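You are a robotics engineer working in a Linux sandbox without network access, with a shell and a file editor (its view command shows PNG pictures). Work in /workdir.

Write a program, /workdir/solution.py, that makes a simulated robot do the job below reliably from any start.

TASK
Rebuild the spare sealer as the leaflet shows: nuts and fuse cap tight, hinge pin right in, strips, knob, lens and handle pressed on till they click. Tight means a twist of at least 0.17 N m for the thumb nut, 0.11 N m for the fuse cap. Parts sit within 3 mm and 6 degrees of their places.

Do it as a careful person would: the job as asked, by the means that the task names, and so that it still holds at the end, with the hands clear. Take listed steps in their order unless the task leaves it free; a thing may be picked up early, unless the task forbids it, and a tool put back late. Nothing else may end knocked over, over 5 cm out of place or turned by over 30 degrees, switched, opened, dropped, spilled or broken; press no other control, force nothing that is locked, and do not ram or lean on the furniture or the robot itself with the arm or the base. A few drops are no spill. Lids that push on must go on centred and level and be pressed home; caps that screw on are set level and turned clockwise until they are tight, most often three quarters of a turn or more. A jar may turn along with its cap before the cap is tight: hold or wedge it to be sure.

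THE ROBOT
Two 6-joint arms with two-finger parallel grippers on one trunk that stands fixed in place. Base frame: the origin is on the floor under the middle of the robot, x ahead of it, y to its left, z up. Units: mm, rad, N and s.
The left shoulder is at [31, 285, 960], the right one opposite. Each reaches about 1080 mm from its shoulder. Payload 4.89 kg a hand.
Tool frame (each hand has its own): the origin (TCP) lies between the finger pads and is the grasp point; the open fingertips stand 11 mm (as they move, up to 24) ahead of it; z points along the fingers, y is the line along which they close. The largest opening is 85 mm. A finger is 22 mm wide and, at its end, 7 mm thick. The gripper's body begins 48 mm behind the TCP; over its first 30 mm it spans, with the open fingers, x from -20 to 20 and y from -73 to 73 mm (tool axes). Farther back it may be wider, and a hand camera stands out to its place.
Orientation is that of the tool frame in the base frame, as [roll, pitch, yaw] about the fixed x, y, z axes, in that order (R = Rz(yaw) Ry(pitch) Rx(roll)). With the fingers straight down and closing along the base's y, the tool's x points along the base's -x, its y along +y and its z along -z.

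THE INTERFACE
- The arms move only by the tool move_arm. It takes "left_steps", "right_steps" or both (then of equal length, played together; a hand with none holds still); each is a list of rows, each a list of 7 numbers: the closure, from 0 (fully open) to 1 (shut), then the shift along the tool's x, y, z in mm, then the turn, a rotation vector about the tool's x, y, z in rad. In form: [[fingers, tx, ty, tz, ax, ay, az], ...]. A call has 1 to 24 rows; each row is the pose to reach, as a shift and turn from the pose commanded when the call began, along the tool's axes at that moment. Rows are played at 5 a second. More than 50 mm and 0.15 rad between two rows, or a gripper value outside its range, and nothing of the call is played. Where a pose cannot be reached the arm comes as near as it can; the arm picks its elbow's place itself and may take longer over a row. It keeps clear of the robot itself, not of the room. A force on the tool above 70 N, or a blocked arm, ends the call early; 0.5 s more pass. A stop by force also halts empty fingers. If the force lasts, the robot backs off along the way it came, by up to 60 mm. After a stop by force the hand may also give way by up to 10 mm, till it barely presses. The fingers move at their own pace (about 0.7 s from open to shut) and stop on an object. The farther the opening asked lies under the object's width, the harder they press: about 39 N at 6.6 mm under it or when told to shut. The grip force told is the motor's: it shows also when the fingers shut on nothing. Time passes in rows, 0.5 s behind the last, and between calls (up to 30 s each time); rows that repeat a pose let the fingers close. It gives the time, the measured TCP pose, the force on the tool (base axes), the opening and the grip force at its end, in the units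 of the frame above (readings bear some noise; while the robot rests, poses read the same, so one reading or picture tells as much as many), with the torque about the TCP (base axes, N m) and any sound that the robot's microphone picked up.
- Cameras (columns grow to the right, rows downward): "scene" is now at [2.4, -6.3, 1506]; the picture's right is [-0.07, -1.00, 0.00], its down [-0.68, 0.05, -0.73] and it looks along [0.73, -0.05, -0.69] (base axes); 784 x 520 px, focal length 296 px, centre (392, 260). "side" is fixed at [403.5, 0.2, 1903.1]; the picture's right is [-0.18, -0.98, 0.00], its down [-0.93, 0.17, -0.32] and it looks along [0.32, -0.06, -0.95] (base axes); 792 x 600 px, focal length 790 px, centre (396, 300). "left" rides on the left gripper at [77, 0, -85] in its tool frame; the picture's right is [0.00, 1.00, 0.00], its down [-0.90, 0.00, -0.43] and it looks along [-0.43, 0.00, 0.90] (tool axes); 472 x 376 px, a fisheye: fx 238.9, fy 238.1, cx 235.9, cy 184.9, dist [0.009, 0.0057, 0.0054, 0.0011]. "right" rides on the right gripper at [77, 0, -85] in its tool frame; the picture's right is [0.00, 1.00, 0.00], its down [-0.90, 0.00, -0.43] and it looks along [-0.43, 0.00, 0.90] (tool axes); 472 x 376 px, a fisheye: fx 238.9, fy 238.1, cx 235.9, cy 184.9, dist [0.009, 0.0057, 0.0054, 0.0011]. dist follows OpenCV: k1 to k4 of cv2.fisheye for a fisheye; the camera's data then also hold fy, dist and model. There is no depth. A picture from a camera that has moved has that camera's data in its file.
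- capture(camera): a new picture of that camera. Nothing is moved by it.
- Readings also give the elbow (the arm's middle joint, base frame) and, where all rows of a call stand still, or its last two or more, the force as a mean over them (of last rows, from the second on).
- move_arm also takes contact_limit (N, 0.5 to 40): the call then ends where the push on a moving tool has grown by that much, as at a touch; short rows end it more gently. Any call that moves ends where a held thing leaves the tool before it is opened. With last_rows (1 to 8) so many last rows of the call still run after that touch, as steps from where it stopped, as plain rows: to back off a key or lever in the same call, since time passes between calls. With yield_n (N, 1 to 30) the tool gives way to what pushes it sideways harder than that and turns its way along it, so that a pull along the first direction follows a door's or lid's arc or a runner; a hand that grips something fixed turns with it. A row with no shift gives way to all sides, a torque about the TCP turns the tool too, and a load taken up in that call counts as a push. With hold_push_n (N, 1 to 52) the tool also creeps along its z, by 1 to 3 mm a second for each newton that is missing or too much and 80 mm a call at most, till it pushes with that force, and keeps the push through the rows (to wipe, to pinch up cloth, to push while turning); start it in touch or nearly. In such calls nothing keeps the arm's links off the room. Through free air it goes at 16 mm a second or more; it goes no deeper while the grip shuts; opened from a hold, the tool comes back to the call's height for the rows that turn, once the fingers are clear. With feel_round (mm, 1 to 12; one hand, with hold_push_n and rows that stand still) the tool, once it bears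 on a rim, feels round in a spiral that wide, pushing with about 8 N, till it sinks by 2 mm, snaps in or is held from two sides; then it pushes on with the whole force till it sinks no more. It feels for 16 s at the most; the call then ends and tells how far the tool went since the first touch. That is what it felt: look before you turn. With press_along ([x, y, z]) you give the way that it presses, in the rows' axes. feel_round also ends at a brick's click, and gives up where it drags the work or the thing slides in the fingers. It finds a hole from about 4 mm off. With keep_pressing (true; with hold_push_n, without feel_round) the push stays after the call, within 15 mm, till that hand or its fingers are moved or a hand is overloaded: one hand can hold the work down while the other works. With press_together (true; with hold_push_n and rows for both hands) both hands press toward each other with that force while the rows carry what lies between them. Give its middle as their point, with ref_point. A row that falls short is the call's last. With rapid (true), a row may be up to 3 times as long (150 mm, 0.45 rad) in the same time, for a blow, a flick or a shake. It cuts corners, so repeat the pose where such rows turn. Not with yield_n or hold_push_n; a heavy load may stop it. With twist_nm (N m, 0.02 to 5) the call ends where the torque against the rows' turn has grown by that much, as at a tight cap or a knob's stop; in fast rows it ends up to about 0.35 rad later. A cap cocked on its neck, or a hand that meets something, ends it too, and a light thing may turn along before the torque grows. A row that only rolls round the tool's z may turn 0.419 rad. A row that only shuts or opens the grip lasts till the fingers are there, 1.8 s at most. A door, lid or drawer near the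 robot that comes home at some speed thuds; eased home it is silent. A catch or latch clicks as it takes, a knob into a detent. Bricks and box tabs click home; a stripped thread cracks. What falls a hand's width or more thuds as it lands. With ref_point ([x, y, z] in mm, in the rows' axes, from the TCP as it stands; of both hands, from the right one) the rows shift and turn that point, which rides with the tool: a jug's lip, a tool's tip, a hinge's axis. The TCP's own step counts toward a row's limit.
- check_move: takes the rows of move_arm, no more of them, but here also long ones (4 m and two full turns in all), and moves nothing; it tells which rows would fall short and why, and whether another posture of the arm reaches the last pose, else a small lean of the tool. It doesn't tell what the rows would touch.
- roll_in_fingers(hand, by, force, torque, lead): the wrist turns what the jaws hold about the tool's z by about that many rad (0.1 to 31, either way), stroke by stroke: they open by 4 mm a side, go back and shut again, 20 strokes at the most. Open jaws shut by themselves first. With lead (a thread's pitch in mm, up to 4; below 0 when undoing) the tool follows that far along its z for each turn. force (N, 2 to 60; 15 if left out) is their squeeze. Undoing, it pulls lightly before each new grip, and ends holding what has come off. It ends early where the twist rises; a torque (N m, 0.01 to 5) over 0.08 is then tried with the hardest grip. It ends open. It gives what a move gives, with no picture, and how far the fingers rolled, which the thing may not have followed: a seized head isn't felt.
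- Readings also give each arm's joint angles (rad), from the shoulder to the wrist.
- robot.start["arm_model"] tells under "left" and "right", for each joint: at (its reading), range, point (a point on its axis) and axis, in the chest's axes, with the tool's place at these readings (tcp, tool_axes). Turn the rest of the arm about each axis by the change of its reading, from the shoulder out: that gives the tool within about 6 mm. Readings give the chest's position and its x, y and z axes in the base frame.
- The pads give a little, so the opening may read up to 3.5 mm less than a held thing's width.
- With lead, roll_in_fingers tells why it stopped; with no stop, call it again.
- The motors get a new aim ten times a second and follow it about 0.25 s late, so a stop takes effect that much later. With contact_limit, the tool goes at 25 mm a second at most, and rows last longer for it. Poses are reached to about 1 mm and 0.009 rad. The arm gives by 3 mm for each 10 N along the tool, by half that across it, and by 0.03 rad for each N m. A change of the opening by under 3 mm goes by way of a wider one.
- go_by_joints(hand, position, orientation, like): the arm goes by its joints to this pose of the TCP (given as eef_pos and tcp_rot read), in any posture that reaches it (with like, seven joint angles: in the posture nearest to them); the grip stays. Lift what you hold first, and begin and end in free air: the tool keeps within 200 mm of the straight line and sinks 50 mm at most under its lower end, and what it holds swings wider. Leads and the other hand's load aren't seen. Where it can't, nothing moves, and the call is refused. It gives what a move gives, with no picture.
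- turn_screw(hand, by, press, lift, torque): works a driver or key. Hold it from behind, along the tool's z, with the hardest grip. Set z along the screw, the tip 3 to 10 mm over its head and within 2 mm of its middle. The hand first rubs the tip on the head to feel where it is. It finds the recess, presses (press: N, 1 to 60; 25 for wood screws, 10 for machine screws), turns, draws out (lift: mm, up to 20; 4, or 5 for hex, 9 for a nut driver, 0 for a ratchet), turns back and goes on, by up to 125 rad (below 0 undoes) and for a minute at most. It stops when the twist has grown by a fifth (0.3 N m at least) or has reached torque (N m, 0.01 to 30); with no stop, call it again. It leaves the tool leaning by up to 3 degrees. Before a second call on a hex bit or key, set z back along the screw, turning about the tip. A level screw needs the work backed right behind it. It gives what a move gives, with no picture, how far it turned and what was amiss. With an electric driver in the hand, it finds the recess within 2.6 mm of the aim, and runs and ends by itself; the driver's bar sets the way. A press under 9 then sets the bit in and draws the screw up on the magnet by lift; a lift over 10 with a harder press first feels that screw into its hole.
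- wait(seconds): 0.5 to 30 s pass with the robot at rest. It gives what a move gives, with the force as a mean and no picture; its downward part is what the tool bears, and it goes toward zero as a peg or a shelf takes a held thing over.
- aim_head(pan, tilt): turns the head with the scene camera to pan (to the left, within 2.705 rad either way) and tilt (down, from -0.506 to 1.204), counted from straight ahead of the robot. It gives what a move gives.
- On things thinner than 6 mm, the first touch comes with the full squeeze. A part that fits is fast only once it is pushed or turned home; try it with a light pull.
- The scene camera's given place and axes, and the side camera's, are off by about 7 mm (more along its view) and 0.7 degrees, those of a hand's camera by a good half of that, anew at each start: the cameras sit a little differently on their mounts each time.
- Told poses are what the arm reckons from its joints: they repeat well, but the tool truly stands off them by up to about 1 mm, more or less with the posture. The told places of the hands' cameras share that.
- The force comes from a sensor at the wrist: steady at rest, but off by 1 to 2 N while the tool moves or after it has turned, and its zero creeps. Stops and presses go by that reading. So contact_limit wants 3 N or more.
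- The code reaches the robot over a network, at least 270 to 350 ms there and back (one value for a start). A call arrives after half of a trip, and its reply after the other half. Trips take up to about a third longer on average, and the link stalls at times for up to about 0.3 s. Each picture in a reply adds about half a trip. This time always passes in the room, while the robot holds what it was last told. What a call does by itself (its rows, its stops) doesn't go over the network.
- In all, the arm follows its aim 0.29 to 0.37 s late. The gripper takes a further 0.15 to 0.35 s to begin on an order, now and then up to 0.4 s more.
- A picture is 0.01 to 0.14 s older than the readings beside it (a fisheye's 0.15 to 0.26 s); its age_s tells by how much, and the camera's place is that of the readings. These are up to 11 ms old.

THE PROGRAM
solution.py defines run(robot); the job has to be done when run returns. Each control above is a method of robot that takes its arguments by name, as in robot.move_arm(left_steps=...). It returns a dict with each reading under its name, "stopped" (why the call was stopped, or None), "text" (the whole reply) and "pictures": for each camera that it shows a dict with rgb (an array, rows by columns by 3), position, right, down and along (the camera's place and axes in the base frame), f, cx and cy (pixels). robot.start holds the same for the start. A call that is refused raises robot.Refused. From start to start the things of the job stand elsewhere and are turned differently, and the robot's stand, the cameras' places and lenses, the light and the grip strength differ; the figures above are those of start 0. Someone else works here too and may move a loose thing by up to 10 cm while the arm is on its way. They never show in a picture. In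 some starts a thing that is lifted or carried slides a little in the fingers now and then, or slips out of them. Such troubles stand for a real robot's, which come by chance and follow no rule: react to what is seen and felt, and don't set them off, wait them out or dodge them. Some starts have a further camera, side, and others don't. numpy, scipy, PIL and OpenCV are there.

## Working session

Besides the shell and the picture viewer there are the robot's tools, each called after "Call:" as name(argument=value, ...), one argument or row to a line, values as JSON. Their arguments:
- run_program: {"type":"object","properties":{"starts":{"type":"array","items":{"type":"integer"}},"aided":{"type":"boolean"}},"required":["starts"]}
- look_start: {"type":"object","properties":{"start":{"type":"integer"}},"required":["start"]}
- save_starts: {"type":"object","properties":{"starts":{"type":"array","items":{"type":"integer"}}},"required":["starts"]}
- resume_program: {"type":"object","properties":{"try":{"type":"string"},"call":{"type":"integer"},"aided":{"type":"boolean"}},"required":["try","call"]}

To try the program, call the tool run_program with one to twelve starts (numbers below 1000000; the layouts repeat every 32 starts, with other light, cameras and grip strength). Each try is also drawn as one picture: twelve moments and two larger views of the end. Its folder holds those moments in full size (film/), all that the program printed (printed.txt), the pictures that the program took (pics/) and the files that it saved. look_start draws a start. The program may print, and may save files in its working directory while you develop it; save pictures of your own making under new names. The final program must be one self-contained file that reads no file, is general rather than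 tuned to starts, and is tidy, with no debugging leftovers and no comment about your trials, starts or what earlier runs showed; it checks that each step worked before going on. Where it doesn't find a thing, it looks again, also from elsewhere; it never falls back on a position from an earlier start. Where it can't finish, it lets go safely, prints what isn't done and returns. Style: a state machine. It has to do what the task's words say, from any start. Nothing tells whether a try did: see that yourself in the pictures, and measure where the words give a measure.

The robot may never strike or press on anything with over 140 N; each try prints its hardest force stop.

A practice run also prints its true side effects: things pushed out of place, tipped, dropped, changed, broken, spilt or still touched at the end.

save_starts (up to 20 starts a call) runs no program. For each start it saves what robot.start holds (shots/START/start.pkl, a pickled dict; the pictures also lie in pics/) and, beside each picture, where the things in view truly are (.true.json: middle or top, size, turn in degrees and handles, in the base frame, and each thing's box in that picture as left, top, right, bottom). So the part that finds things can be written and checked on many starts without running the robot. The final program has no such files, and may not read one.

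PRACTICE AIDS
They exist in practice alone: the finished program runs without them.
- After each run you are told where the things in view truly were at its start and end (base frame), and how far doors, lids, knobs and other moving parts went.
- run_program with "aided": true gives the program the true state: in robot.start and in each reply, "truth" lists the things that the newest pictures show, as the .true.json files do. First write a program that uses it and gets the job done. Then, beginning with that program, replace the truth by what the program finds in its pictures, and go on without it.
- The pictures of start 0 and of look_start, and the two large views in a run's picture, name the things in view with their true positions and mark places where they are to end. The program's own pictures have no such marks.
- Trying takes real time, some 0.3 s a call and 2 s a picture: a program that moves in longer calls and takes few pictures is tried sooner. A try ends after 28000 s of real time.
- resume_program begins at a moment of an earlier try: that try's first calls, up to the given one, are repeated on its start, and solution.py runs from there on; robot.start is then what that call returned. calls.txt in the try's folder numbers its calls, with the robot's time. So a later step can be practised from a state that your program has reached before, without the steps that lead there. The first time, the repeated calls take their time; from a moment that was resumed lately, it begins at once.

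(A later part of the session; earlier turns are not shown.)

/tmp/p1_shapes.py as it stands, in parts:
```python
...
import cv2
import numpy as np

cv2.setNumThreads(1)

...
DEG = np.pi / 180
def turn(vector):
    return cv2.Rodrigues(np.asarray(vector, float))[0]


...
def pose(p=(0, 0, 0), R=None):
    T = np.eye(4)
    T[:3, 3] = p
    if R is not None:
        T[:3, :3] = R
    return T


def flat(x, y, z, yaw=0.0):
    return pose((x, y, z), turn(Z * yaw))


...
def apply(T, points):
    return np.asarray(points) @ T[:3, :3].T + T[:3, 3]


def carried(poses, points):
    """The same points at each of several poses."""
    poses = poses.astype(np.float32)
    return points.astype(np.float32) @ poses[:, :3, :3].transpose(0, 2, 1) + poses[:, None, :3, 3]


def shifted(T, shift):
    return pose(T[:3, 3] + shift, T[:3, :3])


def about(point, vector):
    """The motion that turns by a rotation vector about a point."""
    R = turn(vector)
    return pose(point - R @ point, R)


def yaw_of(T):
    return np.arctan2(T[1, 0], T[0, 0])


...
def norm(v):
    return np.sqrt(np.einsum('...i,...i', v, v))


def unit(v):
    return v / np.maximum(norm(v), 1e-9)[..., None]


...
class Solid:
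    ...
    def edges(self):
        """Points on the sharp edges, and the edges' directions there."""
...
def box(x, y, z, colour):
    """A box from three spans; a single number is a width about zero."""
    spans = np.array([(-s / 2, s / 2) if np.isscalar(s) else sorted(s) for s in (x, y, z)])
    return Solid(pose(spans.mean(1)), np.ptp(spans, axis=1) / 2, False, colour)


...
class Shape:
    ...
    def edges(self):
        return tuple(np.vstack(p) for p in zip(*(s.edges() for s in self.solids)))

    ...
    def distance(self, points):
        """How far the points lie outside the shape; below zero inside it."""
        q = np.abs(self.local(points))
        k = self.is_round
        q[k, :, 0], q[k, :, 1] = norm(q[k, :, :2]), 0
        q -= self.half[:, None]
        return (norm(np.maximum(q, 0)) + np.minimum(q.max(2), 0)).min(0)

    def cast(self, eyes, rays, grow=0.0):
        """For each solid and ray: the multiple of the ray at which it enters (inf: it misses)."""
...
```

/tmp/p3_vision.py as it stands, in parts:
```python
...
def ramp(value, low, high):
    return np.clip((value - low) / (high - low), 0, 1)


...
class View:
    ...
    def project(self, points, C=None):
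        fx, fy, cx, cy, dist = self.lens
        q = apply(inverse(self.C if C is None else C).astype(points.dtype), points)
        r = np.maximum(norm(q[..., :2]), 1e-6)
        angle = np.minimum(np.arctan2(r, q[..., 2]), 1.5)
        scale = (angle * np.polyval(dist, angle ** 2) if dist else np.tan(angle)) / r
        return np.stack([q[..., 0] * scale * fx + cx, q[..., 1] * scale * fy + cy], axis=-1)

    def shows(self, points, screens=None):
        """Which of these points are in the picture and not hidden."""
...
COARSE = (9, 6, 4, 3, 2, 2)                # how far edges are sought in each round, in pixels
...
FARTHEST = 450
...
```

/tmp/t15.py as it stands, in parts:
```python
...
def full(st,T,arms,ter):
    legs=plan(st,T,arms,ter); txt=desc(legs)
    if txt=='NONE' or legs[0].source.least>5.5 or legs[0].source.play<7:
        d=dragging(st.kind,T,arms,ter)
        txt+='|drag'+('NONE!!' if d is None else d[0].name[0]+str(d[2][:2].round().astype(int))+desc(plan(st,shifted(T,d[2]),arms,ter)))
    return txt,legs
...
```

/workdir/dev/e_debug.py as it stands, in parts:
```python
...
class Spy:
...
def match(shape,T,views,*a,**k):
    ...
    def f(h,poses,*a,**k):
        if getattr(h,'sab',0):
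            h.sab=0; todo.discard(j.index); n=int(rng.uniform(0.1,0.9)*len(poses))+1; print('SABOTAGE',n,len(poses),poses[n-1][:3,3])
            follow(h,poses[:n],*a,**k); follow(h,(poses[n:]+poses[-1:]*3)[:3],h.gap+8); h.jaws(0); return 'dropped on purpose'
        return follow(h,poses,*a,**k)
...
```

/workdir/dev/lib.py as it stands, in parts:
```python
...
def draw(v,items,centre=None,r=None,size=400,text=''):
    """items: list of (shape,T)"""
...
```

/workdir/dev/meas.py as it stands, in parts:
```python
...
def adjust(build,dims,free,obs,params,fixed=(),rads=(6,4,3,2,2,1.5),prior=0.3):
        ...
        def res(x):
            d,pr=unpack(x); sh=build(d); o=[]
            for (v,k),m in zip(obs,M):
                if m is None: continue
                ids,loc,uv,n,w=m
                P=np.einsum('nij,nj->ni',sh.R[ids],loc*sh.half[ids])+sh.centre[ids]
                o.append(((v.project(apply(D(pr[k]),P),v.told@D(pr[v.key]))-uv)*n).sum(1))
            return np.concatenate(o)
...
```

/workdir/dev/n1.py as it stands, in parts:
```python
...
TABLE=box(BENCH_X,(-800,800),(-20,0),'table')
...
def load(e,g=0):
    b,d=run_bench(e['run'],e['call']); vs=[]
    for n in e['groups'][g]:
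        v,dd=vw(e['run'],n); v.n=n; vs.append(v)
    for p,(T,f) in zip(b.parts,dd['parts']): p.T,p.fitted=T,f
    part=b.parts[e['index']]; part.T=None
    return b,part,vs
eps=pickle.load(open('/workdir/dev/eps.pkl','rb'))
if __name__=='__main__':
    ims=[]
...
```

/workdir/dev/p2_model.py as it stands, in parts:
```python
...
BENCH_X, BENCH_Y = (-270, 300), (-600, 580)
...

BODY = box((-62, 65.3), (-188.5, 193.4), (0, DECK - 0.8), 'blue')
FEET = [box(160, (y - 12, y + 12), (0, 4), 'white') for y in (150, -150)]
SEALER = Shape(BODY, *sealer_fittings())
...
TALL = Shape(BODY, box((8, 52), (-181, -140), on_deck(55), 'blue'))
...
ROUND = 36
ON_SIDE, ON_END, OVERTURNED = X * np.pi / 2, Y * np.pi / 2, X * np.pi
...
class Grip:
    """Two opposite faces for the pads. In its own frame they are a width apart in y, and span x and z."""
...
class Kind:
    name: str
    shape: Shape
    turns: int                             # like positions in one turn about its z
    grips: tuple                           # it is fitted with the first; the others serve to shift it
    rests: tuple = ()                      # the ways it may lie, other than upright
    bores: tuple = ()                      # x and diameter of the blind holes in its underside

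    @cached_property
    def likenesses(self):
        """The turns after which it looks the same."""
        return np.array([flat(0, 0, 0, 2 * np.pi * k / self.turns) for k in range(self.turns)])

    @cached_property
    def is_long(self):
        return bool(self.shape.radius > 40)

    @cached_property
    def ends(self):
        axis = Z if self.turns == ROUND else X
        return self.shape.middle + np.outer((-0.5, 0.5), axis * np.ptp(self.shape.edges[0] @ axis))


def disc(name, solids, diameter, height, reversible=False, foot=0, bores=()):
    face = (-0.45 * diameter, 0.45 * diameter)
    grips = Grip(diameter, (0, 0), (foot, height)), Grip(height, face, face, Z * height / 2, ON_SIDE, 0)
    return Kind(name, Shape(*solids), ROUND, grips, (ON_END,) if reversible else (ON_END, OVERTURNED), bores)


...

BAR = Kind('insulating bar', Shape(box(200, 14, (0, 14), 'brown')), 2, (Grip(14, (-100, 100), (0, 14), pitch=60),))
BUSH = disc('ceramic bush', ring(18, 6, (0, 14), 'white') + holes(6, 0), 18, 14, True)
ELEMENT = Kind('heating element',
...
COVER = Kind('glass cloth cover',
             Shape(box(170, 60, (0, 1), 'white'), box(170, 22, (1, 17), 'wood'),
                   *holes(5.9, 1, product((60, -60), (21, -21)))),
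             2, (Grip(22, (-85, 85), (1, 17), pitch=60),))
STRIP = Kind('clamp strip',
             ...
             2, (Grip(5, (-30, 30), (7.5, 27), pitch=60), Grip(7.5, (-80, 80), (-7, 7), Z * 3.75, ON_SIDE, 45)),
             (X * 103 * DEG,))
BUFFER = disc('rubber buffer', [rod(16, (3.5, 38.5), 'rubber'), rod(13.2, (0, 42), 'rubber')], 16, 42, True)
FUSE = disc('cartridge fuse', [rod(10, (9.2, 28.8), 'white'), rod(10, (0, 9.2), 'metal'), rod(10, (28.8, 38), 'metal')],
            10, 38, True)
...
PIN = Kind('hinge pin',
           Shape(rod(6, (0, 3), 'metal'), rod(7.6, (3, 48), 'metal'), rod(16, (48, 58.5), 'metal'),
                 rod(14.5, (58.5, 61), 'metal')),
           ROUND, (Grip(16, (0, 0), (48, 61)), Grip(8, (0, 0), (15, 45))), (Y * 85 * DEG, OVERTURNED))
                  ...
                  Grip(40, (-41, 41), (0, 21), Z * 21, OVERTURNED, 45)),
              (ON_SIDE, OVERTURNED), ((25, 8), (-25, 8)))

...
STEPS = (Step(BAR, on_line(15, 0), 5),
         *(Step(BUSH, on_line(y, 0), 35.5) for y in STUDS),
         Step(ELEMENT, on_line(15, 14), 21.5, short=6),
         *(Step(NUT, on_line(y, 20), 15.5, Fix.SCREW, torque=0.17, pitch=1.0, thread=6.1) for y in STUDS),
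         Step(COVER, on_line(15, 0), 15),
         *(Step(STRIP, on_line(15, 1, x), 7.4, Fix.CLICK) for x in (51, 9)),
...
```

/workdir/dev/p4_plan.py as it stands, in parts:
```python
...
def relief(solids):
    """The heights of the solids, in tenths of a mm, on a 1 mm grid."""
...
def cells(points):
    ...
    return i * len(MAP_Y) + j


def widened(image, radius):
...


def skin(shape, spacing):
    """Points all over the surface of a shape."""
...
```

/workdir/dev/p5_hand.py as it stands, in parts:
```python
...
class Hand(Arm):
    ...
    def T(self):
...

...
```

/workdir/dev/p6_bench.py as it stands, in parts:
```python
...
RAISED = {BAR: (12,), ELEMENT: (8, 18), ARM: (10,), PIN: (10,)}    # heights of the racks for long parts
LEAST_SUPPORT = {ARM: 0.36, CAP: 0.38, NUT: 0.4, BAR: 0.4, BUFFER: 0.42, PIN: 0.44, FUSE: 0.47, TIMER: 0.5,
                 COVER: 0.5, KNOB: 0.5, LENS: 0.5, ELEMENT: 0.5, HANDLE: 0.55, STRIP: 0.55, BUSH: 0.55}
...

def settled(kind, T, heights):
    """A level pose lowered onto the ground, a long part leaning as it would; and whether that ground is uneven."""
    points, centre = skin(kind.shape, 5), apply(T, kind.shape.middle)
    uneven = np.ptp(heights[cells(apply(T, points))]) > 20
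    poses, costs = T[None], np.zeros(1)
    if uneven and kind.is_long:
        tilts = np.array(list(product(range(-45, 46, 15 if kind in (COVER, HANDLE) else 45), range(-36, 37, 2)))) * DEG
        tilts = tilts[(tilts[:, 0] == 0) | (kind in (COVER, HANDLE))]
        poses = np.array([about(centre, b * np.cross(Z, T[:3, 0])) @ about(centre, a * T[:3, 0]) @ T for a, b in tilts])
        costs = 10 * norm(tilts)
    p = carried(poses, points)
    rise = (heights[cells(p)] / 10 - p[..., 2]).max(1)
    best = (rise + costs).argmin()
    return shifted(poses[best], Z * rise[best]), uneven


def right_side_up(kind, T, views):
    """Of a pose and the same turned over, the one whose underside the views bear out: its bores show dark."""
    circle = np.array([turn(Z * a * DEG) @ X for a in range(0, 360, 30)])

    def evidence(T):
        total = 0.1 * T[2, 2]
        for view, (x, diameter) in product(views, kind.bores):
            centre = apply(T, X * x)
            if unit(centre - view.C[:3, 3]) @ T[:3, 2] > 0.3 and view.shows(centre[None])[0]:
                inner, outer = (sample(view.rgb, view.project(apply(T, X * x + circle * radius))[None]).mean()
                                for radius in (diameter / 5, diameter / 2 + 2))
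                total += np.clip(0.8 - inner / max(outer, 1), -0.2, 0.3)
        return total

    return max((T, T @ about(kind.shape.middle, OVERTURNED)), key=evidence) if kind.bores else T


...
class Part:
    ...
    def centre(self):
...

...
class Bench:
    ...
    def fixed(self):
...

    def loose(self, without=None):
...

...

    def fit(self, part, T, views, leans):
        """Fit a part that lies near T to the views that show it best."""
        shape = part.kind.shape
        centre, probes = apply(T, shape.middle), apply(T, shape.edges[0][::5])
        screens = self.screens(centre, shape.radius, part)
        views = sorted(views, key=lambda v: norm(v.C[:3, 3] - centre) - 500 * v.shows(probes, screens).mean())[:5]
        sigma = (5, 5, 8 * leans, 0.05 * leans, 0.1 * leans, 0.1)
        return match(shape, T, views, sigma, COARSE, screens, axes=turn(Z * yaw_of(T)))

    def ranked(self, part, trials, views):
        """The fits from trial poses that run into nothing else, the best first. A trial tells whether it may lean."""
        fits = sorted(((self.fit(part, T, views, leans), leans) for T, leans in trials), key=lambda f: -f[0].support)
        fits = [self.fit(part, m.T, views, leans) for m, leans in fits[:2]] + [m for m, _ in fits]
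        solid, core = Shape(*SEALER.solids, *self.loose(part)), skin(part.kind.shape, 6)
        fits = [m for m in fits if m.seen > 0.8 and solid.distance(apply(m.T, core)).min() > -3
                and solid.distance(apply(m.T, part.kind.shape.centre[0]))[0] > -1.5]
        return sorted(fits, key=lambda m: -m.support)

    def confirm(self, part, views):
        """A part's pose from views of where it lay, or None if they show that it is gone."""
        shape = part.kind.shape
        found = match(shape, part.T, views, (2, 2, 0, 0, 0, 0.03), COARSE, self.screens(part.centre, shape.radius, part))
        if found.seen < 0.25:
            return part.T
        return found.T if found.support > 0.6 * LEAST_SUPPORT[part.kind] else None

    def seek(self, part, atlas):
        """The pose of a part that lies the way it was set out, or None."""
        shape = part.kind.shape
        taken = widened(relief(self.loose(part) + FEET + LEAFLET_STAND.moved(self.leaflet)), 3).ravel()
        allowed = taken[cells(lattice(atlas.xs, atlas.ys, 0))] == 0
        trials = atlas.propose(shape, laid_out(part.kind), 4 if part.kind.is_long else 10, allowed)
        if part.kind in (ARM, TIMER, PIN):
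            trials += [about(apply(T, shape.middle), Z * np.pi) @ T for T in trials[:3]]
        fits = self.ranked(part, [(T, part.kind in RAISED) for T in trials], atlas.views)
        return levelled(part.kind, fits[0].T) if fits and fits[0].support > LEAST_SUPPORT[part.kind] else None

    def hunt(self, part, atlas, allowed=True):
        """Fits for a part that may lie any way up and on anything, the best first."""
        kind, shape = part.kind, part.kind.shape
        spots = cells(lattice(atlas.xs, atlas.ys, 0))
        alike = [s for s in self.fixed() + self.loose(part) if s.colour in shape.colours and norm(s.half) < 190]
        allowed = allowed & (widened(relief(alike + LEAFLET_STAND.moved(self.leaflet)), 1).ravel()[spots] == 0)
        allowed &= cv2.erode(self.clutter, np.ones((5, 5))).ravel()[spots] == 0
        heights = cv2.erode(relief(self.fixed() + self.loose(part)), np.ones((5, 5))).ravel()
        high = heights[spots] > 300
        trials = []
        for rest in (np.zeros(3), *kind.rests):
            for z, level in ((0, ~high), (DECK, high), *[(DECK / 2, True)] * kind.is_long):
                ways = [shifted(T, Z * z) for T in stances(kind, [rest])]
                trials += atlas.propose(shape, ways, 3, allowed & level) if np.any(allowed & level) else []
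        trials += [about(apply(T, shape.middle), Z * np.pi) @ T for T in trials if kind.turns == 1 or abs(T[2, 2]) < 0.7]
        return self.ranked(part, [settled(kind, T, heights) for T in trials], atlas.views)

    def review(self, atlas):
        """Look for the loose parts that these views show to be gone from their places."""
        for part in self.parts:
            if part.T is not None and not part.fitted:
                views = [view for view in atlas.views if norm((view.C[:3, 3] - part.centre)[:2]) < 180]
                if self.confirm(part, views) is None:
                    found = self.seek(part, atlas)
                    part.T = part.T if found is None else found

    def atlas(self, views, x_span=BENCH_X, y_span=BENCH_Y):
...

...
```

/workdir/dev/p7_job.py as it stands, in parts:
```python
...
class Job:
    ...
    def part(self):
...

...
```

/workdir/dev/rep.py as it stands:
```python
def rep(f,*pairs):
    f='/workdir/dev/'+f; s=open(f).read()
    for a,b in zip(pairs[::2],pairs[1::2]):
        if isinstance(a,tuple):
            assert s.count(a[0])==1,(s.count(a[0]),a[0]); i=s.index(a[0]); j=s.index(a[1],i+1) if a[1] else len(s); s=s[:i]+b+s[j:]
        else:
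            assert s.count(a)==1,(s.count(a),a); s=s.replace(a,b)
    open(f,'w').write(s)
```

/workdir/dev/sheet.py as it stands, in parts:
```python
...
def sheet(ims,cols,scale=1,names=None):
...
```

View /workdir/v/a.png

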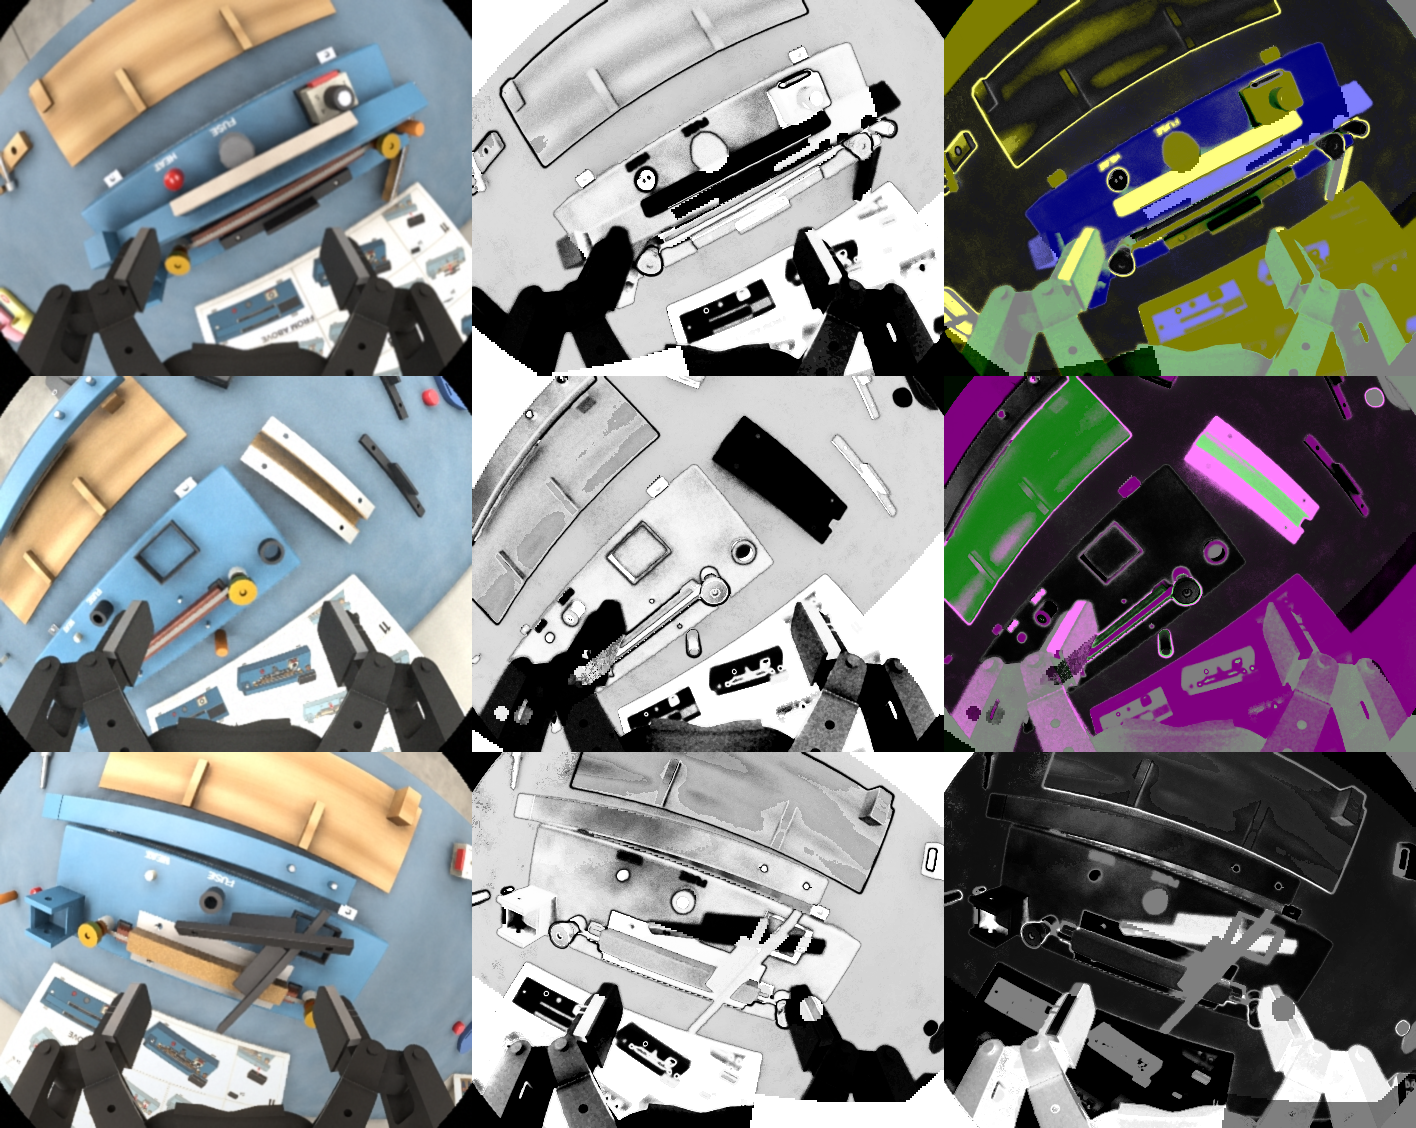

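```bash
cd /workdir/dev; python3 - <<'E'
from rep import rep
rep('p1_shapes.py',"import numpy as np\n","import numpy as np\nfrom scipy.spatial.transform import Rotation\n")
rep('p2_model.py',"""Shape(box(170, 60, (0, 1), 'white'), box(170, 22, (1, 17), 'wood'),
""","""Shape(*[box(170, (11 * s, 30 * s), (0, 1), 'white') for s in (1, -1)], box(170, 22, (0, 17), 'wood'),
""")
s=open('p3_vision.py').read()+'''

def evenly(count):
    """Points spread evenly over the unit square, however few of them are taken."""
    return (0.5 + np.outer(np.arange(count), (0.7548777, 0.5698403))) % 1


DIRECTIONS = np.array([turn(Z * 2 * np.pi * a) @ turn(Y * np.arccos(2 * b - 1)) @ Z for a, b in evenly(240)])


@lru_cache(maxsize=None)
def silhouettes(shape):
    """For each of the directions: points all over what is seen of a shape from there, their solids, and its area."""
    found = []
    for way in DIRECTIONS:
        axes = np.array([unit(X - way * way[0]), unit(np.cross(way, X))])
        corners = shape.edges[0] @ axes.T
        eyes = (corners.min(0) + evenly(1200) * np.ptp(corners, axis=0)) @ axes + 300 * way
        hits = np.where(shape.colours[:, None] == '', np.inf, shape.cast(eyes, -way))
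        met = np.flatnonzero(np.isfinite(hits.min(0)))
        some = np.resize(met, 100)
        found.append((eyes[some] - np.outer(hits.min(0)[some], way), hits.argmin(0)[some],
                      np.ptp(corners, axis=0).prod() * len(met) / len(eyes)))
    points, solids, areas = zip(*found)
    return np.float32(points), np.array(solids), np.array(areas)


class Surprise:
    """For each pixel of a view: by how much each solid of a shape would explain it better than the known things do."""

    def __init__(self, view, shape, known):
        self.view, self.shape, self.eye = view, shape, view.C[:3, 3]
        self.rays = view.rays @ view.C[:3, :3].T
        colours, self.depth = np.full(self.rays.shape[:2], '', 'U8'), np.full(self.rays.shape[:2], 1e4)
        for solid in (s for s in known if s.colour):
            way = solid.T[:3, 3] - self.eye
            hits = np.full(self.depth.shape, np.inf)
            near = np.square(self.rays @ way) > way @ way - solid.half @ solid.half
            hits[near] = Shape(solid).cast(self.eye, self.rays[near])[0]
            colours[hits < self.depth], self.depth = solid.colour, np.minimum(hits, self.depth)
        usual = 0
        for colour in np.unique(colours):
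            where = cv2.resize(np.uint8(colours == colour), view.rgb.shape[1::-1], interpolation=cv2.INTER_NEAREST)
            usual = np.maximum(usual, cv2.dilate(where, np.ones((4, 4)), anchor=(1, 1)) * view.likeness.get(colour, 255))
        usual = np.float32(cv2.morphologyEx(usual, cv2.MORPH_CLOSE, np.ones((3, 3))))
        self.gain = np.dstack([(view.likeness.get(c, 0) - usual) * view.clear / 255 ** 2 for c in shape.colours])

    def at(self, points, solids):
        """The gain at points on these solids; none where they are hidden."""
        uv = np.clip(self.view.project(points) + 0.5, 0, np.subtract(self.gain.shape[1::-1], 1)).astype(np.int32)
        u, v = uv[..., 0], uv[..., 1]
        shown = norm(points - np.float32(self.eye)) < np.minimum(self.depth[v // 2, u // 2] + 4, FARTHEST)
        return self.gain[v, u, solids] * shown

    def of(self, poses):
        """The area, in square mm, that the shape would explain at each pose."""
        points, solids, areas = silhouettes(self.shape)
        eyes = (self.eye - poses[:, None, :3, 3]) @ poses[:, :3, :3] - self.shape.middle
        way = (eyes[:, 0] @ DIRECTIONS.T).argmax(1)
        return self.at(carried(poses, points[way]), solids[way]).mean(1) * areas[way]

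    def spots(self, count, chance):
        """Points somewhat before the known things where the view shows the shape's colours, and the solids."""
        odds = np.maximum(self.gain[::2, ::2], 0) ** 2 * (self.depth < FARTHEST)[..., None] + 1e-9
        v, u, solids = np.unravel_index(chance.choice(odds.size, count, p=np.ravel(odds / odds.sum())), odds.shape)
        depth = self.depth[v, u] - chance.exponential(18, count)
        return np.float32(self.eye + self.rays[v, u] * depth[:, None]), solids
'''
open('p3_vision.py','w').write(s)
E
cat > n2.py <<'E'
from n1 import *
def jittered(kind,poses,size,chance):
    """Poses near the given ones; some are rolled or turned round."""
    n,middle=len(poses),kind.shape.middle
    size=size*chance.uniform(0.2,1.5,(n,1))*(chance.random((n,6))<0.6)
    extent=np.ptp(kind.shape.edges[0],axis=0)/2
    step=chance.normal(size=(n,6))*size/np.r_[1,1,1,np.sqrt(extent@extent-extent**2)*0.7]
    step[:,:3]*=np.maximum(extent/40,1)
    moves=np.tile(np.eye(4),(n,1,1))
    leaps=chance.choice([0,0,0,0,0,0,0,0,0,0,0,0,0,0,1],(n,3))*np.c_[chance.uniform(-np.pi,np.pi,n),np.full((n,2),np.pi)]
    moves[:,:3,:3]=(Rotation.from_rotvec(step[:,3:])*Rotation.from_euler('xyz',leaps)).as_matrix()
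    moves[:,:3,3]=step[:,:3]+middle-moves[:,:3,:3]@middle
    return poses@moves
class Hunt:
    def __init__(self,b,part,views):
        self.kind=kind=part.kind; self.chance=np.random.default_rng(0)
        self.S=[Surprise(v,kind.shape,[TABLE]+b.fixed()+b.loose(part)) for v in views]
        h=relief(b.fixed()+b.loose(part)); self.low=cv2.erode(h,np.ones((5,5))).ravel()/10; self.high=widened(h,4).ravel()/10
        self.skin=skin(kind.shape,max(kind.shape.radius/8,6))
    def worth(self,poses):
        g=sum(s.of(poses) for s in self.S)/silhouettes(self.kind.shape)[2].mean()
        p=carried(poses,self.skin); c=cells(p)
        sunk=np.clip(self.low[c]-p[...,2]-1,0,10).mean(1); afloat=(p[...,2]-self.high[c]).min(1)
        return g-np.abs(g)*(0.6*ramp(sunk,0,3)+0.4*ramp(afloat,1,15))
    def guesses(self,n=4000):
        ch,shape=self.chance,self.kind.shape
        spots,solids=(np.concatenate(c) for c in zip(*(s.spots(3000,ch) for s in self.S)))
        odds=np.maximum(sum(s.at(spots,solids) for s in self.S),0).astype(float)**2*(np.abs(spots[:,1])<600)+1e-9
        k=ch.choice(len(odds),n,p=odds/odds.sum())
        rests=np.array([np.zeros(3),*self.kind.rests])[ch.integers(len(self.kind.rests)+1,size=n)]
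        R=(Rotation.from_rotvec(np.outer(ch.uniform(0,2*np.pi,n),Z))*Rotation.from_rotvec(rests)).as_matrix()
        inside=shape.centre[solids[k]]+shape.half[solids[k]]*ch.uniform(-0.8,0.8,(n,3))
        poses=np.tile(np.eye(4),(n,1,1)); poses[:,:3,:3]=R; poses[:,:3,3]=spots[k]-np.einsum('nij,nj->ni',R,inside)
        return poses
    def distinct(self,poses,count,gap):
        w=self.worth(poses); kept=[]; ends=carried(poses,self.kind.ends); mid=ends.mean(1)
        for _ in range(count):
            k=w.argmax(); kept.append(k)
            d=norm(mid-mid[k]); near=d<gap+self.kind.shape.radius/3
            w=np.where(near&(norm(poses[:,2,:3]*(1,self.kind.turns==1,1)-poses[k,2,:3]*(1,self.kind.turns==1,1))<0.3)&(d<gap),-np.inf,np.where(near,w-0.08*np.abs(w),w))
            w=np.nan_to_num(w,nan=-np.inf,neginf=-np.inf)
            if not np.isfinite(w).any(): break
        return poses[kept]
    def improved(self,poses,sizes,brood=24):
        for size in sizes:
            trials=jittered(self.kind,np.repeat(poses,brood,0),size,self.chance).reshape(len(poses),brood,4,4); trials[:,0]=poses
            poses=trials[np.arange(len(poses)),self.worth(trials.reshape(-1,4,4)).reshape(len(poses),-1).argmax(1)]
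        return poses
    def run(self):
        poses=self.improved(self.distinct(self.guesses(),40,6),(8,8,6,6,4,4))
        poses=self.improved(self.distinct(poses,14,5),(5,4,4,3,3,3,2,2,2,2,1.5,1.5,1,1),32)
        return self.distinct(poses,5,10)
def err(kind,T,true):
    c=apply(T,kind.shape.middle); t=min(true,key=lambda t:norm(c-t[:3])); tilt=np.arccos(np.clip(T[2,2],-1,1))/DEG
    return norm(c-t[:3]),tilt,t[4]
def one(k):
    e=eps[k]; b,part,vs=load(e); b.atlas(vs); t=time.time(); h=Hunt(b,part,vs); P=h.run(); w=h.worth(P)
    E=[err(part.kind,T,e['true']) for T in P]
    ok=E[0][0]<7 and (abs(E[0][1]-E[0][2])<16 or not part.kind.is_long or part.kind in(BAR,))
    return ok,f"{k} {e['run'][:3]}s{e['run'][9:]} {part.kind.name.split()[-1]} v{len(vs)} {time.time()-t:.0f}s true t{E[0][2]} "+' | '.join(f'{a:.1f} e{x[0]:.0f} t{x[1]:.0f}' for a,x in list(zip(w,E))[:3]),w[0]/len(vs)
if __name__=='__main__':
    from multiprocessing import Pool
    R=Pool(2).map(one,eval(sys.argv[1]),1)
    for ok,l,w in R:
        if not ok or len(R)<10: print(l)
    print(sum(r[0] for r in R),len(R),np.sort([r[2] for r in R if r[0]])[:12])
E
time python3 n2.py 'range(141)' 2>&1 | tail -50
```

```text
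7 014s26 arm v3 1s true t0 1.7 e6 t24 | 1.7 e4 t15 | 1.6 e8 t34
8 014s3 nut v3 1s true t0 3.1 e273 t121 | 3.1 e275 t63 | 3.0 e277 t57
21 014s8 nut v3 1s true t0 2.0 e7 t176 | 2.0 e4 t27 | 2.0 e3 t23
24 014s8 pin v3 1s true t90 0.4 e201 t91 | 0.4 e198 t101 | 0.3 e218 t72
29 015s14 handle v6 1s true t180.0 6.0 e1 t1 | 6.0 e1 t179
32 015s18 bush v3 1s true t0 3.3 e255 t9 | 3.3 e283 t18 | 3.3 e247 t167
33 015s20 bush v3 1s true t0 3.3 e106 t58 | 3.3 e140 t63 | 3.3 e105 t63
41 016s11 element v6 1s true t180 6.5 e2 t163 | 6.5 e4 t12
46 016s11 pin v3 1s true t67 2.2 e935 t101 | 2.1 e945 t110 | 2.2 e934 t105
47 016s11 handle v6 1s true t0.0 5.5 e1 t177 | 5.5 e1 t3
50 016s23 element v6 1s true t180.0 6.1 e7 t9 | 5.7 e4 t176 | 2.9 e33 t173
55 016s23 arm v6 1s true t108.0 2.6 e14 t64 | 2.4 e20 t75 | 2.1 e13 t36
82 016s27 element v3 1s true t0 2.9 e2 t19 | 2.8 e5 t165 | 1.3 e20 t155
89 016s27 strip v3 1s true t90 2.7 e3 t71 | 2.7 e2 t99 | 1.5 e17 t3
99 016s29 element v6 1s true t7 5.5 e4 t166 | 5.5 e1 t17 | 2.5 e30 t157
106 016s29 handle v6 1s true t180.0 5.9 e0 t1 | 5.9 e0 t178
125 016s7 element v6 1s true t0 4.7 e2 t28 | 4.3 e3 t164 | 2.4 e28 t23
130 016s7 arm v6 1s true t121 2.2 e8 t126 | 2.0 e7 t107
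131 016s7 pin v3 1s true t16 2.1 e226 t69 | 2.0 e207 t110 | 2.0 e260 t86
133 016s7 handle v3 1s true t2.0 2.4 e1 t176 | 2.4 e1 t2
137 016s9 element v3 1s true t0 3.1 e6 t178 | 2.9 e3 t2 | 1.7 e29 t12
120 141 [0.31 0.37 0.39 0.39 0.44 0.54 0.56 0.58 0.59 0.6  0.6  0.61]
real	1m13.746s
user	2m18.425s
sys	0m5.165s
```

```bash
cd /workdir/dev; python3 - <<'E'
from rep import rep
rep('p2_model.py',"""    bores: tuple = ()  ""","""    faces: int = 1                         # like positions in one turn about its x, but for ...
    bores: tuple = ()  """,
"# x and diameter of the blind holes in its underside","# ... the blind holes in its underside: x and diameter",
"""    return Kind(name, Shape(*solids), ROUND, grips, (ON_END,) if reversible else (ON_END, OVERTURNED), bores)""",
"""    rests = (ON_END,) if reversible else (ON_END, OVERTURNED)
    return Kind(name, Shape(*solids), ROUND, grips, rests, 2 if reversible or bores else 1, bores)""",
"""BAR = Kind('insulating bar', Shape(box(200, 14, (0, 14), 'brown')), 2, (Grip(14, (-100, 100), (0, 14), pitch=60),))""",
"""BAR = Kind('insulating bar', Shape(box(200, 14, (0, 14), 'brown')),
           2, (Grip(14, (-100, 100), (0, 14), pitch=60),), faces=4)""",
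"BODY = box(","TABLE = box(BENCH_X, 1600, (-20, 0), 'table')\nBODY = box(")
rep('p1_shapes.py',"def flat(x, y, z","""def poses_from(rotations, pivots, places):
    \"\"\"The poses with these rotations that bring the pivots to the places.\"\"\"
    poses = np.tile(np.eye(4), (len(rotations), 1, 1))
    poses[:, :3, :3], poses[:, :3, 3] = rotations.as_matrix(), places - rotations.apply(pivots)
    return poses


def flat(x, y, z""")
rep('p6_bench.py',("def settled(kind, T, heights):","def right_side_up"),"",
("def right_side_up(kind, T, views):","    circle ="),'''def right_side_up(kind, T, views):
    """Of the poses that look like T, the most upright one, unless the views show the dark bores of its underside."""
''',
"""    return max((T, T @ about(kind.shape.middle, OVERTURNED)), key=evidence) if kind.bores else T
""",'''    return max((T @ about(kind.shape.middle, X * 2 * np.pi * k / kind.faces) for k in range(kind.faces)), key=evidence)


class Hunt:
    """The search for a part that may lie any way up and on anything: poses are guessed, sifted and varied."""

    def __init__(self, kind, views, known, clutter):
        self.kind, self.shape = kind, kind.shape
        self.surprises = [Surprise(view, kind.shape, [TABLE, *known]) for view in views]
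        heights = relief(known)
        self.floor, self.ceiling = cv2.erode(heights, np.ones((5, 5))).ravel() / 10, widened(heights, 4).ravel() / 10
        self.cluttered = clutter.ravel() > 0
        self.skin = skin(kind.shape, max(kind.shape.radius / 8, 6))
        self.chance = np.random.default_rng(len(views))

    def worth(self, poses):
        """In how many views the part would explain what is seen at each pose; less if it could not lie so."""
        gain = sum(surprise.of(poses) for surprise in self.surprises) / silhouettes(self.shape)[2].mean()
        points = carried(poses, self.skin)
        under, z = cells(points), points[..., 2]
        sunk, afloat = np.clip(self.floor[under] - z - 1, 0, 10).mean(1), (z - self.ceiling[under]).min(1)
        doubt = 0.6 * ramp(sunk, 0, 3) + 0.4 * ramp(afloat, 1, 15) + 0.7 * self.cluttered[under].mean(1)
        return gain - np.abs(gain) * doubt

    def guesses(self, count):
        """Poses in which the part covers spots of its colours on which the views agree."""
        chance = self.chance
        spots, solids = (np.concatenate(column) for column in zip(*(s.spots(3000, chance) for s in self.surprises)))
        odds = np.maximum(sum(surprise.at(spots, solids) for surprise in self.surprises), 1e-4).astype(float) ** 2
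        odds[self.cluttered[cells(spots)]] /= 20
        k = chance.choice(len(odds), count, p=odds / odds.sum())
        yaws, rests = np.outer(chance.uniform(0, 2 * np.pi, count), Z), chance.choice([0 * Z, *self.kind.rests], count)
        inside = self.shape.centre[solids[k]] + self.shape.half[solids[k]] * chance.uniform(-0.8, 0.8, (count, 3))
        return poses_from(Rotation.from_rotvec(yaws) * Rotation.from_rotvec(rests), inside, spots[k])

    def varied(self, poses, size):
        """Each pose moved by about a size; some are rolled over or turned round as well."""
        chance, n, extent = self.chance, len(poses), np.ptp(self.skin, axis=0) / 2
        steps = size * chance.normal(size=(n, 6)) * chance.uniform(0.2, 1.5, (n, 1)) * (chance.random((n, 6)) < 0.6)
        leaps = np.c_[chance.uniform(-1, 1, n), np.ones((n, 2))] * np.pi * (chance.random((n, 3)) < 0.07)
        turns = Rotation.from_rotvec(1.4 * steps[:, 3:] / np.sqrt(extent @ extent - extent ** 2))
        places = self.shape.middle + steps[:, :3] * np.maximum(extent / 40, 1)
        return poses @ poses_from(turns * Rotation.from_euler('xyz', leaps), self.shape.middle, places)

    def improved(self, poses, sizes):
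        for size in sizes:
            trials = np.stack([poses, *np.split(self.varied(np.tile(poses, (30, 1, 1)), size), 30)])
            best = self.worth(np.vstack(trials)).reshape(len(trials), -1).argmax(0)
            poses = trials[best, np.arange(len(poses))]
        return poses

    def sifted(self, poses, count):
        """The best few of the poses, not too like each other."""
        worth, kept = self.worth(poses), []
        middles = carried(poses, self.shape.middle[None])[:, 0]
        ups = poses[:, 2, :3] if self.kind.turns == 1 else np.c_[np.abs(poses[:, 2, :2]), poses[:, 2, 2]]
        for _ in range(count):
            k = worth.argmax()
            kept.append(poses[k])
            gaps = norm(middles - middles[k])
            worth -= 0.08 * np.abs(worth) * (gaps < 6 + self.shape.radius / 3)
            worth -= 99 * ((gaps < 7) & (norm(ups - ups[k]) < 0.3))
        return np.array(kept)

    def likeliest(self, hints):
        poses = self.improved(np.array([*self.sifted(self.guesses(6000), 50), *hints]), (8, 8, 6, 6, 4, 4))
        return self.sifted(self.improved(self.sifted(poses, 18), np.geomspace(5, 1, 18)), 6)

    def settled(self, T):
        """The pose in which a part near T would lie flat on what is under it; None if there is none."""
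        ups = np.array([turn(rest)[2] @ like[:3, :3] for rest in (0 * Z, *self.kind.rests) for like in self.kind.likenesses])
        up = T[:3, :3] @ ups[(ups @ T[2, :3]).argmax()]
        level = about(apply(T, self.shape.middle), unit(np.cross(up, Z)) * np.arccos(min(up[2], 1))) @ T
        points = apply(level, skin(self.shape, 5))
        level = shifted(level, Z * (self.floor[cells(points)] - points[:, 2]).max())
        return level if norm(apply(level - T, self.kind.ends)).max() < 9 else None
''',
("        sigma = (5, 5, 8 * leans","    def confirm"),'''        return match(shape, T, views, sigma, COARSE, screens, axes=turn(Z * yaw_of(T)))

    def ranked(self, part, trials, views):
        """The fits from trial poses, each with its spread, that run into nothing else; the best come first."""
        fits = sorted(((self.fit(part, T, views, sigma), sigma) for T, sigma in trials), key=lambda f: -f[0].support)
        fits = [self.fit(part, m.T, views, sigma) for m, sigma in fits[:2]] + [m for m, _ in fits]
        solid, core = Shape(*SEALER.solids, *self.loose(part)), skin(part.kind.shape, 6)
        fits = [m for m in fits if m.seen > 0.8 and solid.distance(apply(m.T, core)).min() > -3
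                and solid.distance(apply(m.T, part.kind.shape.centre[0]))[0] > -1.5]
        return sorted(fits, key=lambda m: -m.support)

''',
"def fit(self, part, T, views, leans):","def fit(self, part, T, views, sigma):",
"[(T, part.kind in RAISED) for T in trials]","[(T, LEANING if part.kind in RAISED else FLAT) for T in trials]",
"LEAST_SUPPORT = {","FLAT, LEANING = (5, 5, 0, 0, 0, 0.1), (5, 5, 8, 0.05, 0.1, 0.1)    # spreads of a guessed pose\nLEAST_SUPPORT = {",
("    def hunt(self","    def review"),'''    def hunt(self, part, views, hints=()):
        """Fits for a part that may have fallen, with their merits; the best come first."""
        hunt = Hunt(part.kind, views, self.fixed() + self.loose(part), widened(self.clutter, 4))
        poses = [*hunt.likeliest(hints), *hints]
        loose = (3, 3, 3, 0.15, *[min(4 / part.kind.shape.radius, 0.15)] * 2)
        flat_fits = self.ranked(part, [(T, FLAT) for T in map(hunt.settled, poses) if T is not None], views)
        fits = flat_fits + self.ranked(part, [(T, loose) for T in poses], views)
        for m in fits:
            m.worth = hunt.worth(m.T[None])[0]; m.flat = any(m is f for f in flat_fits)
            m.T = right_side_up(part.kind, m.T, views)
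            m.views = sum(v.shows(apply(m.T, hunt.skin), TALL).mean() for v in views if norm(v.C[:3, 3] - m.T[:3, 3]) < FARTHEST)
        return fits

''')
E
cat > n3.py <<'E'
from n1 import *
def err(kind,T,true):
    c=apply(T,kind.shape.middle); t=min(true,key=lambda t:norm(c-t[:3])); tilt=np.arccos(np.clip(T[2,2],-1,1))/DEG; tt=t[4]
    if kind is BAR: tt=abs((tt+45)%90-45)
    if kind in(BUSH,BUFFER,FUSE): tt=min(tt,180-tt)
    if kind is PIN: tt=tilt
    return norm(c-t[:3]),tilt,tt
def one(k):
    e=eps[k]; out=[]; hints=[]; far=[]
    for g in range(min(len(e['groups']),3)):
        b,part,vs=load(e,g); b.atlas(vs); t=time.time()
        if g and (len(vs)>4 or min(norm((np.mean([v.C[:3,3] for v in vs],0)-t[:3])[:2]) for t in e['true'])>90): continue
        fits=b.hunt(part,vs+far,hints)
        out.append([(m.support,m.worth,m.views,m.flat,*err(part.kind,m.T,e['true']),m.T) for m in fits])
        if g: break
        far=vs; hints=[max(fits,key=lambda m:m.support+m.worth/6).T] if fits else []
    return k,(out,time.time()-t)
if __name__=='__main__':
    from multiprocessing import Pool
    R=pickle.load(open('/tmp/n3.pkl','rb')) if os.path.exists('/tmp/n3.pkl') else {}
    R.update(Pool(2).map(one,eval(sys.argv[1]),1)); pickle.dump(R,open('/tmp/n3.pkl','wb'))
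E
cat > n4.py <<'E'
from n1 import *
R=pickle.load(open('/tmp/n3.pkl','rb'))
merit=eval('lambda s,w,n,f,*_:'+(sys.argv[1] if len(sys.argv)>1 else 's+0.5*w/max(n,2.5)+0.04*f'))
good={}; n=0
for k,(out,t) in sorted(R.items()):
    e=eps[k]; kind=STEPS[e['index']].kind; F=sorted(out[-1],key=lambda f:-merit(*f))
    right=lambda f:f[4]<4.5 and abs(f[5]-f[6])<9
    s=lambda f:f"s{f[0]:.2f} w{f[1]/max(f[2],2.5):.2f}{'F'*f[3]} e{f[4]:.0f} t{f[5]:.0f}"
    if F and right(F[0]): n+=1; good.setdefault(kind.name,[]).append((round(merit(*F[0]),2),s(F[0])[:11]))
    else: print(k,e['run'][1:3]+'s'+e['run'][9:],kind.name.split()[-1],'close' if len(out)>1 else '',f'true t{F[0][6]:.0f}:' if F else 'none',*map(s,F[:1]),'||',*map(s,[f for f in F if right(f)][:1]))
print(n,len(R),'time',np.mean([t for _,t in R.values()]))
for k,v in good.items(): print(k,*[b for a,b in sorted(v)[:3]],sep=' | ')
E
time python3 n3.py 'range(141)' 2>&1 | tail; python3 n4.py
```

```text
Traceback (most recent call last):
  File "/workdir/dev/n3.py", line 21, in <module>
    R.update(Pool(2).map(one,eval(sys.argv[1]),1)); pickle.dump(R,open('/tmp/n3.pkl','wb'))
             ~~~~~~~~~~~^^^^^^^^^^^^^^^^^^^^^^^^^
TypeError: 'tuple' object cannot be interpreted as an integer
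real	5m52.457s
user	11m24.937s
sys	0m6.992s
Traceback (most recent call last):
  File "/workdir/dev/n4.py", line 2, in <module>
    R=pickle.load(open('/tmp/n3.pkl','rb'))
                  ~~~~^^^^^^^^^^^^^^^^^^^^
FileNotFoundError: [Errno 2] No such file or directory: '/tmp/n3.pkl'
```

```bash
cd /workdir/dev; python3 - <<'E'
from rep import rep
rep('p2_model.py',"(ON_SIDE, OVERTURNED), ((25, 8), (-25, 8)))","(ON_SIDE, OVERTURNED), 2, ((25, 8), (-25, 8)))",
"2, (Grip(22, (-85, 85), (1, 17), pitch=60),))","2, (Grip(22, (-85, 85), (1, 17), pitch=60),), (OVERTURNED,))",
"(X * 103 * DEG,))","(ON_SIDE, X * 103 * DEG, OVERTURNED))")
E
time python3 n3.py 'range(141)' 2>&1 | tail; python3 n4.py
```

```text
2 14s21 nut close true t0: s0.63 w0.54 e7 t155 ||
3 14s21 nut close true t0: s0.42 w0.44F e2 t180 ||
21 14s8 nut close true t0: s0.43 w0.47F e2 t180 ||
24 14s8 pin close true t178: s0.57 w0.07 e9 t178 || s0.52 w0.08F e2 t180
29 15s14 handle close true t180: s0.77 w0.99F e0 t0 ||
30 15s14 handle close true t0: s0.73 w1.00F e0 t180 ||
46 16s11 pin  true t86: s0.42 w0.38 e935 t86 ||
50 16s23 element close true t180: s0.78 w1.10 e7 t4 || s0.56 w0.73F e1 t180
55 16s23 arm close true t108: s0.61 w0.56 e12 t61 ||
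57 16s24 bar close true t0: s0.56 w0.14F e30 t0 || s0.16 w-0.16F e3 t0
83 16s27 nut close true t0: s0.85 w0.86 e3 t19 || s0.81 w0.85F e2 t0
94 16s28 cover close true t0: s0.45 w0.92F e6 t0 ||
105 16s29 pin close true t107: s0.38 w1.15 e350 t107 || s0.49 w0.81F e2 t85
128 141 time 2.587036332340105
insulating bar | s0.55 w0.74 | s0.57 w0.73 | s0.70 w0.67
thumb nut | s0.57 w0.77 | s0.65 w0.75 | s0.69 w0.78
glass cloth cover | s0.70 w1.01 | s0.79 w0.92 | s0.78 w0.98
timer knob | s0.81 w0.63 | s0.81 w0.64 | s0.82 w0.68
spare sealer arm | s0.39 w0.67 | s0.51 w0.45 | s0.61 w0.33
ceramic bush | s0.71 w0.95 | s0.78 w0.93 | s0.78 w0.96
heating element | s0.65 w0.92 | s0.72 w0.90 | s0.79 w0.82
clamp strip | s0.71 w0.65 | s0.68 w0.77 | s0.75 w0.65
hinge pin | s0.38 w0.63 | s0.54 w0.63 | s0.53 w0.82
handle | s0.70 w0.93 | s0.71 w0.84 | s0.70 w0.98
fuse cap | s0.70 w0.62
timer module | s0.71 w0.93 | s0.77 w0.99
real	5m19.921s
user	10m23.642s
sys	0m5.025s
```

```bash
cd /workdir/dev; cat > n5.py <<'E'
from n1 import *
R=pickle.load(open('/tmp/n3.pkl','rb')); ims=[]
for k in map(int,sys.argv[1:]):
    e=eps[k]; out=R[k][0]; f=max(out[-1],key=lambda f:f[0]*(0.3+min(f[1]/max(f[2],2.5),0.8))); b,part,vs=load(e,0)
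    print(k,e['true'],apply(f[-1],part.kind.shape.middle))
    for v in vs[:2]: ims.append(draw(v,[(part.kind.shape,f[-1])],size=330,text=str(k)))
cv2.imwrite('/workdir/v/a.png',sheet(ims,4))
E
python3 n5.py 57 94 50 55
```

```text
57 [[-98.0, -38.4, 6.3, -90, 0]] [-80.95 -13.74   7.  ]
94 [[33.2, 22.1, 68.1, 90, 0]] [33.42 23.65 74.1 ]
50 [[-17.3, 20.8, 52.1, 89.0, 180.0]] [-17.74  19.6   59.45]
55 [[6.3, 12.4, 98.9, 93.0, 108.0]] [17.4  12.43 95.85]
```

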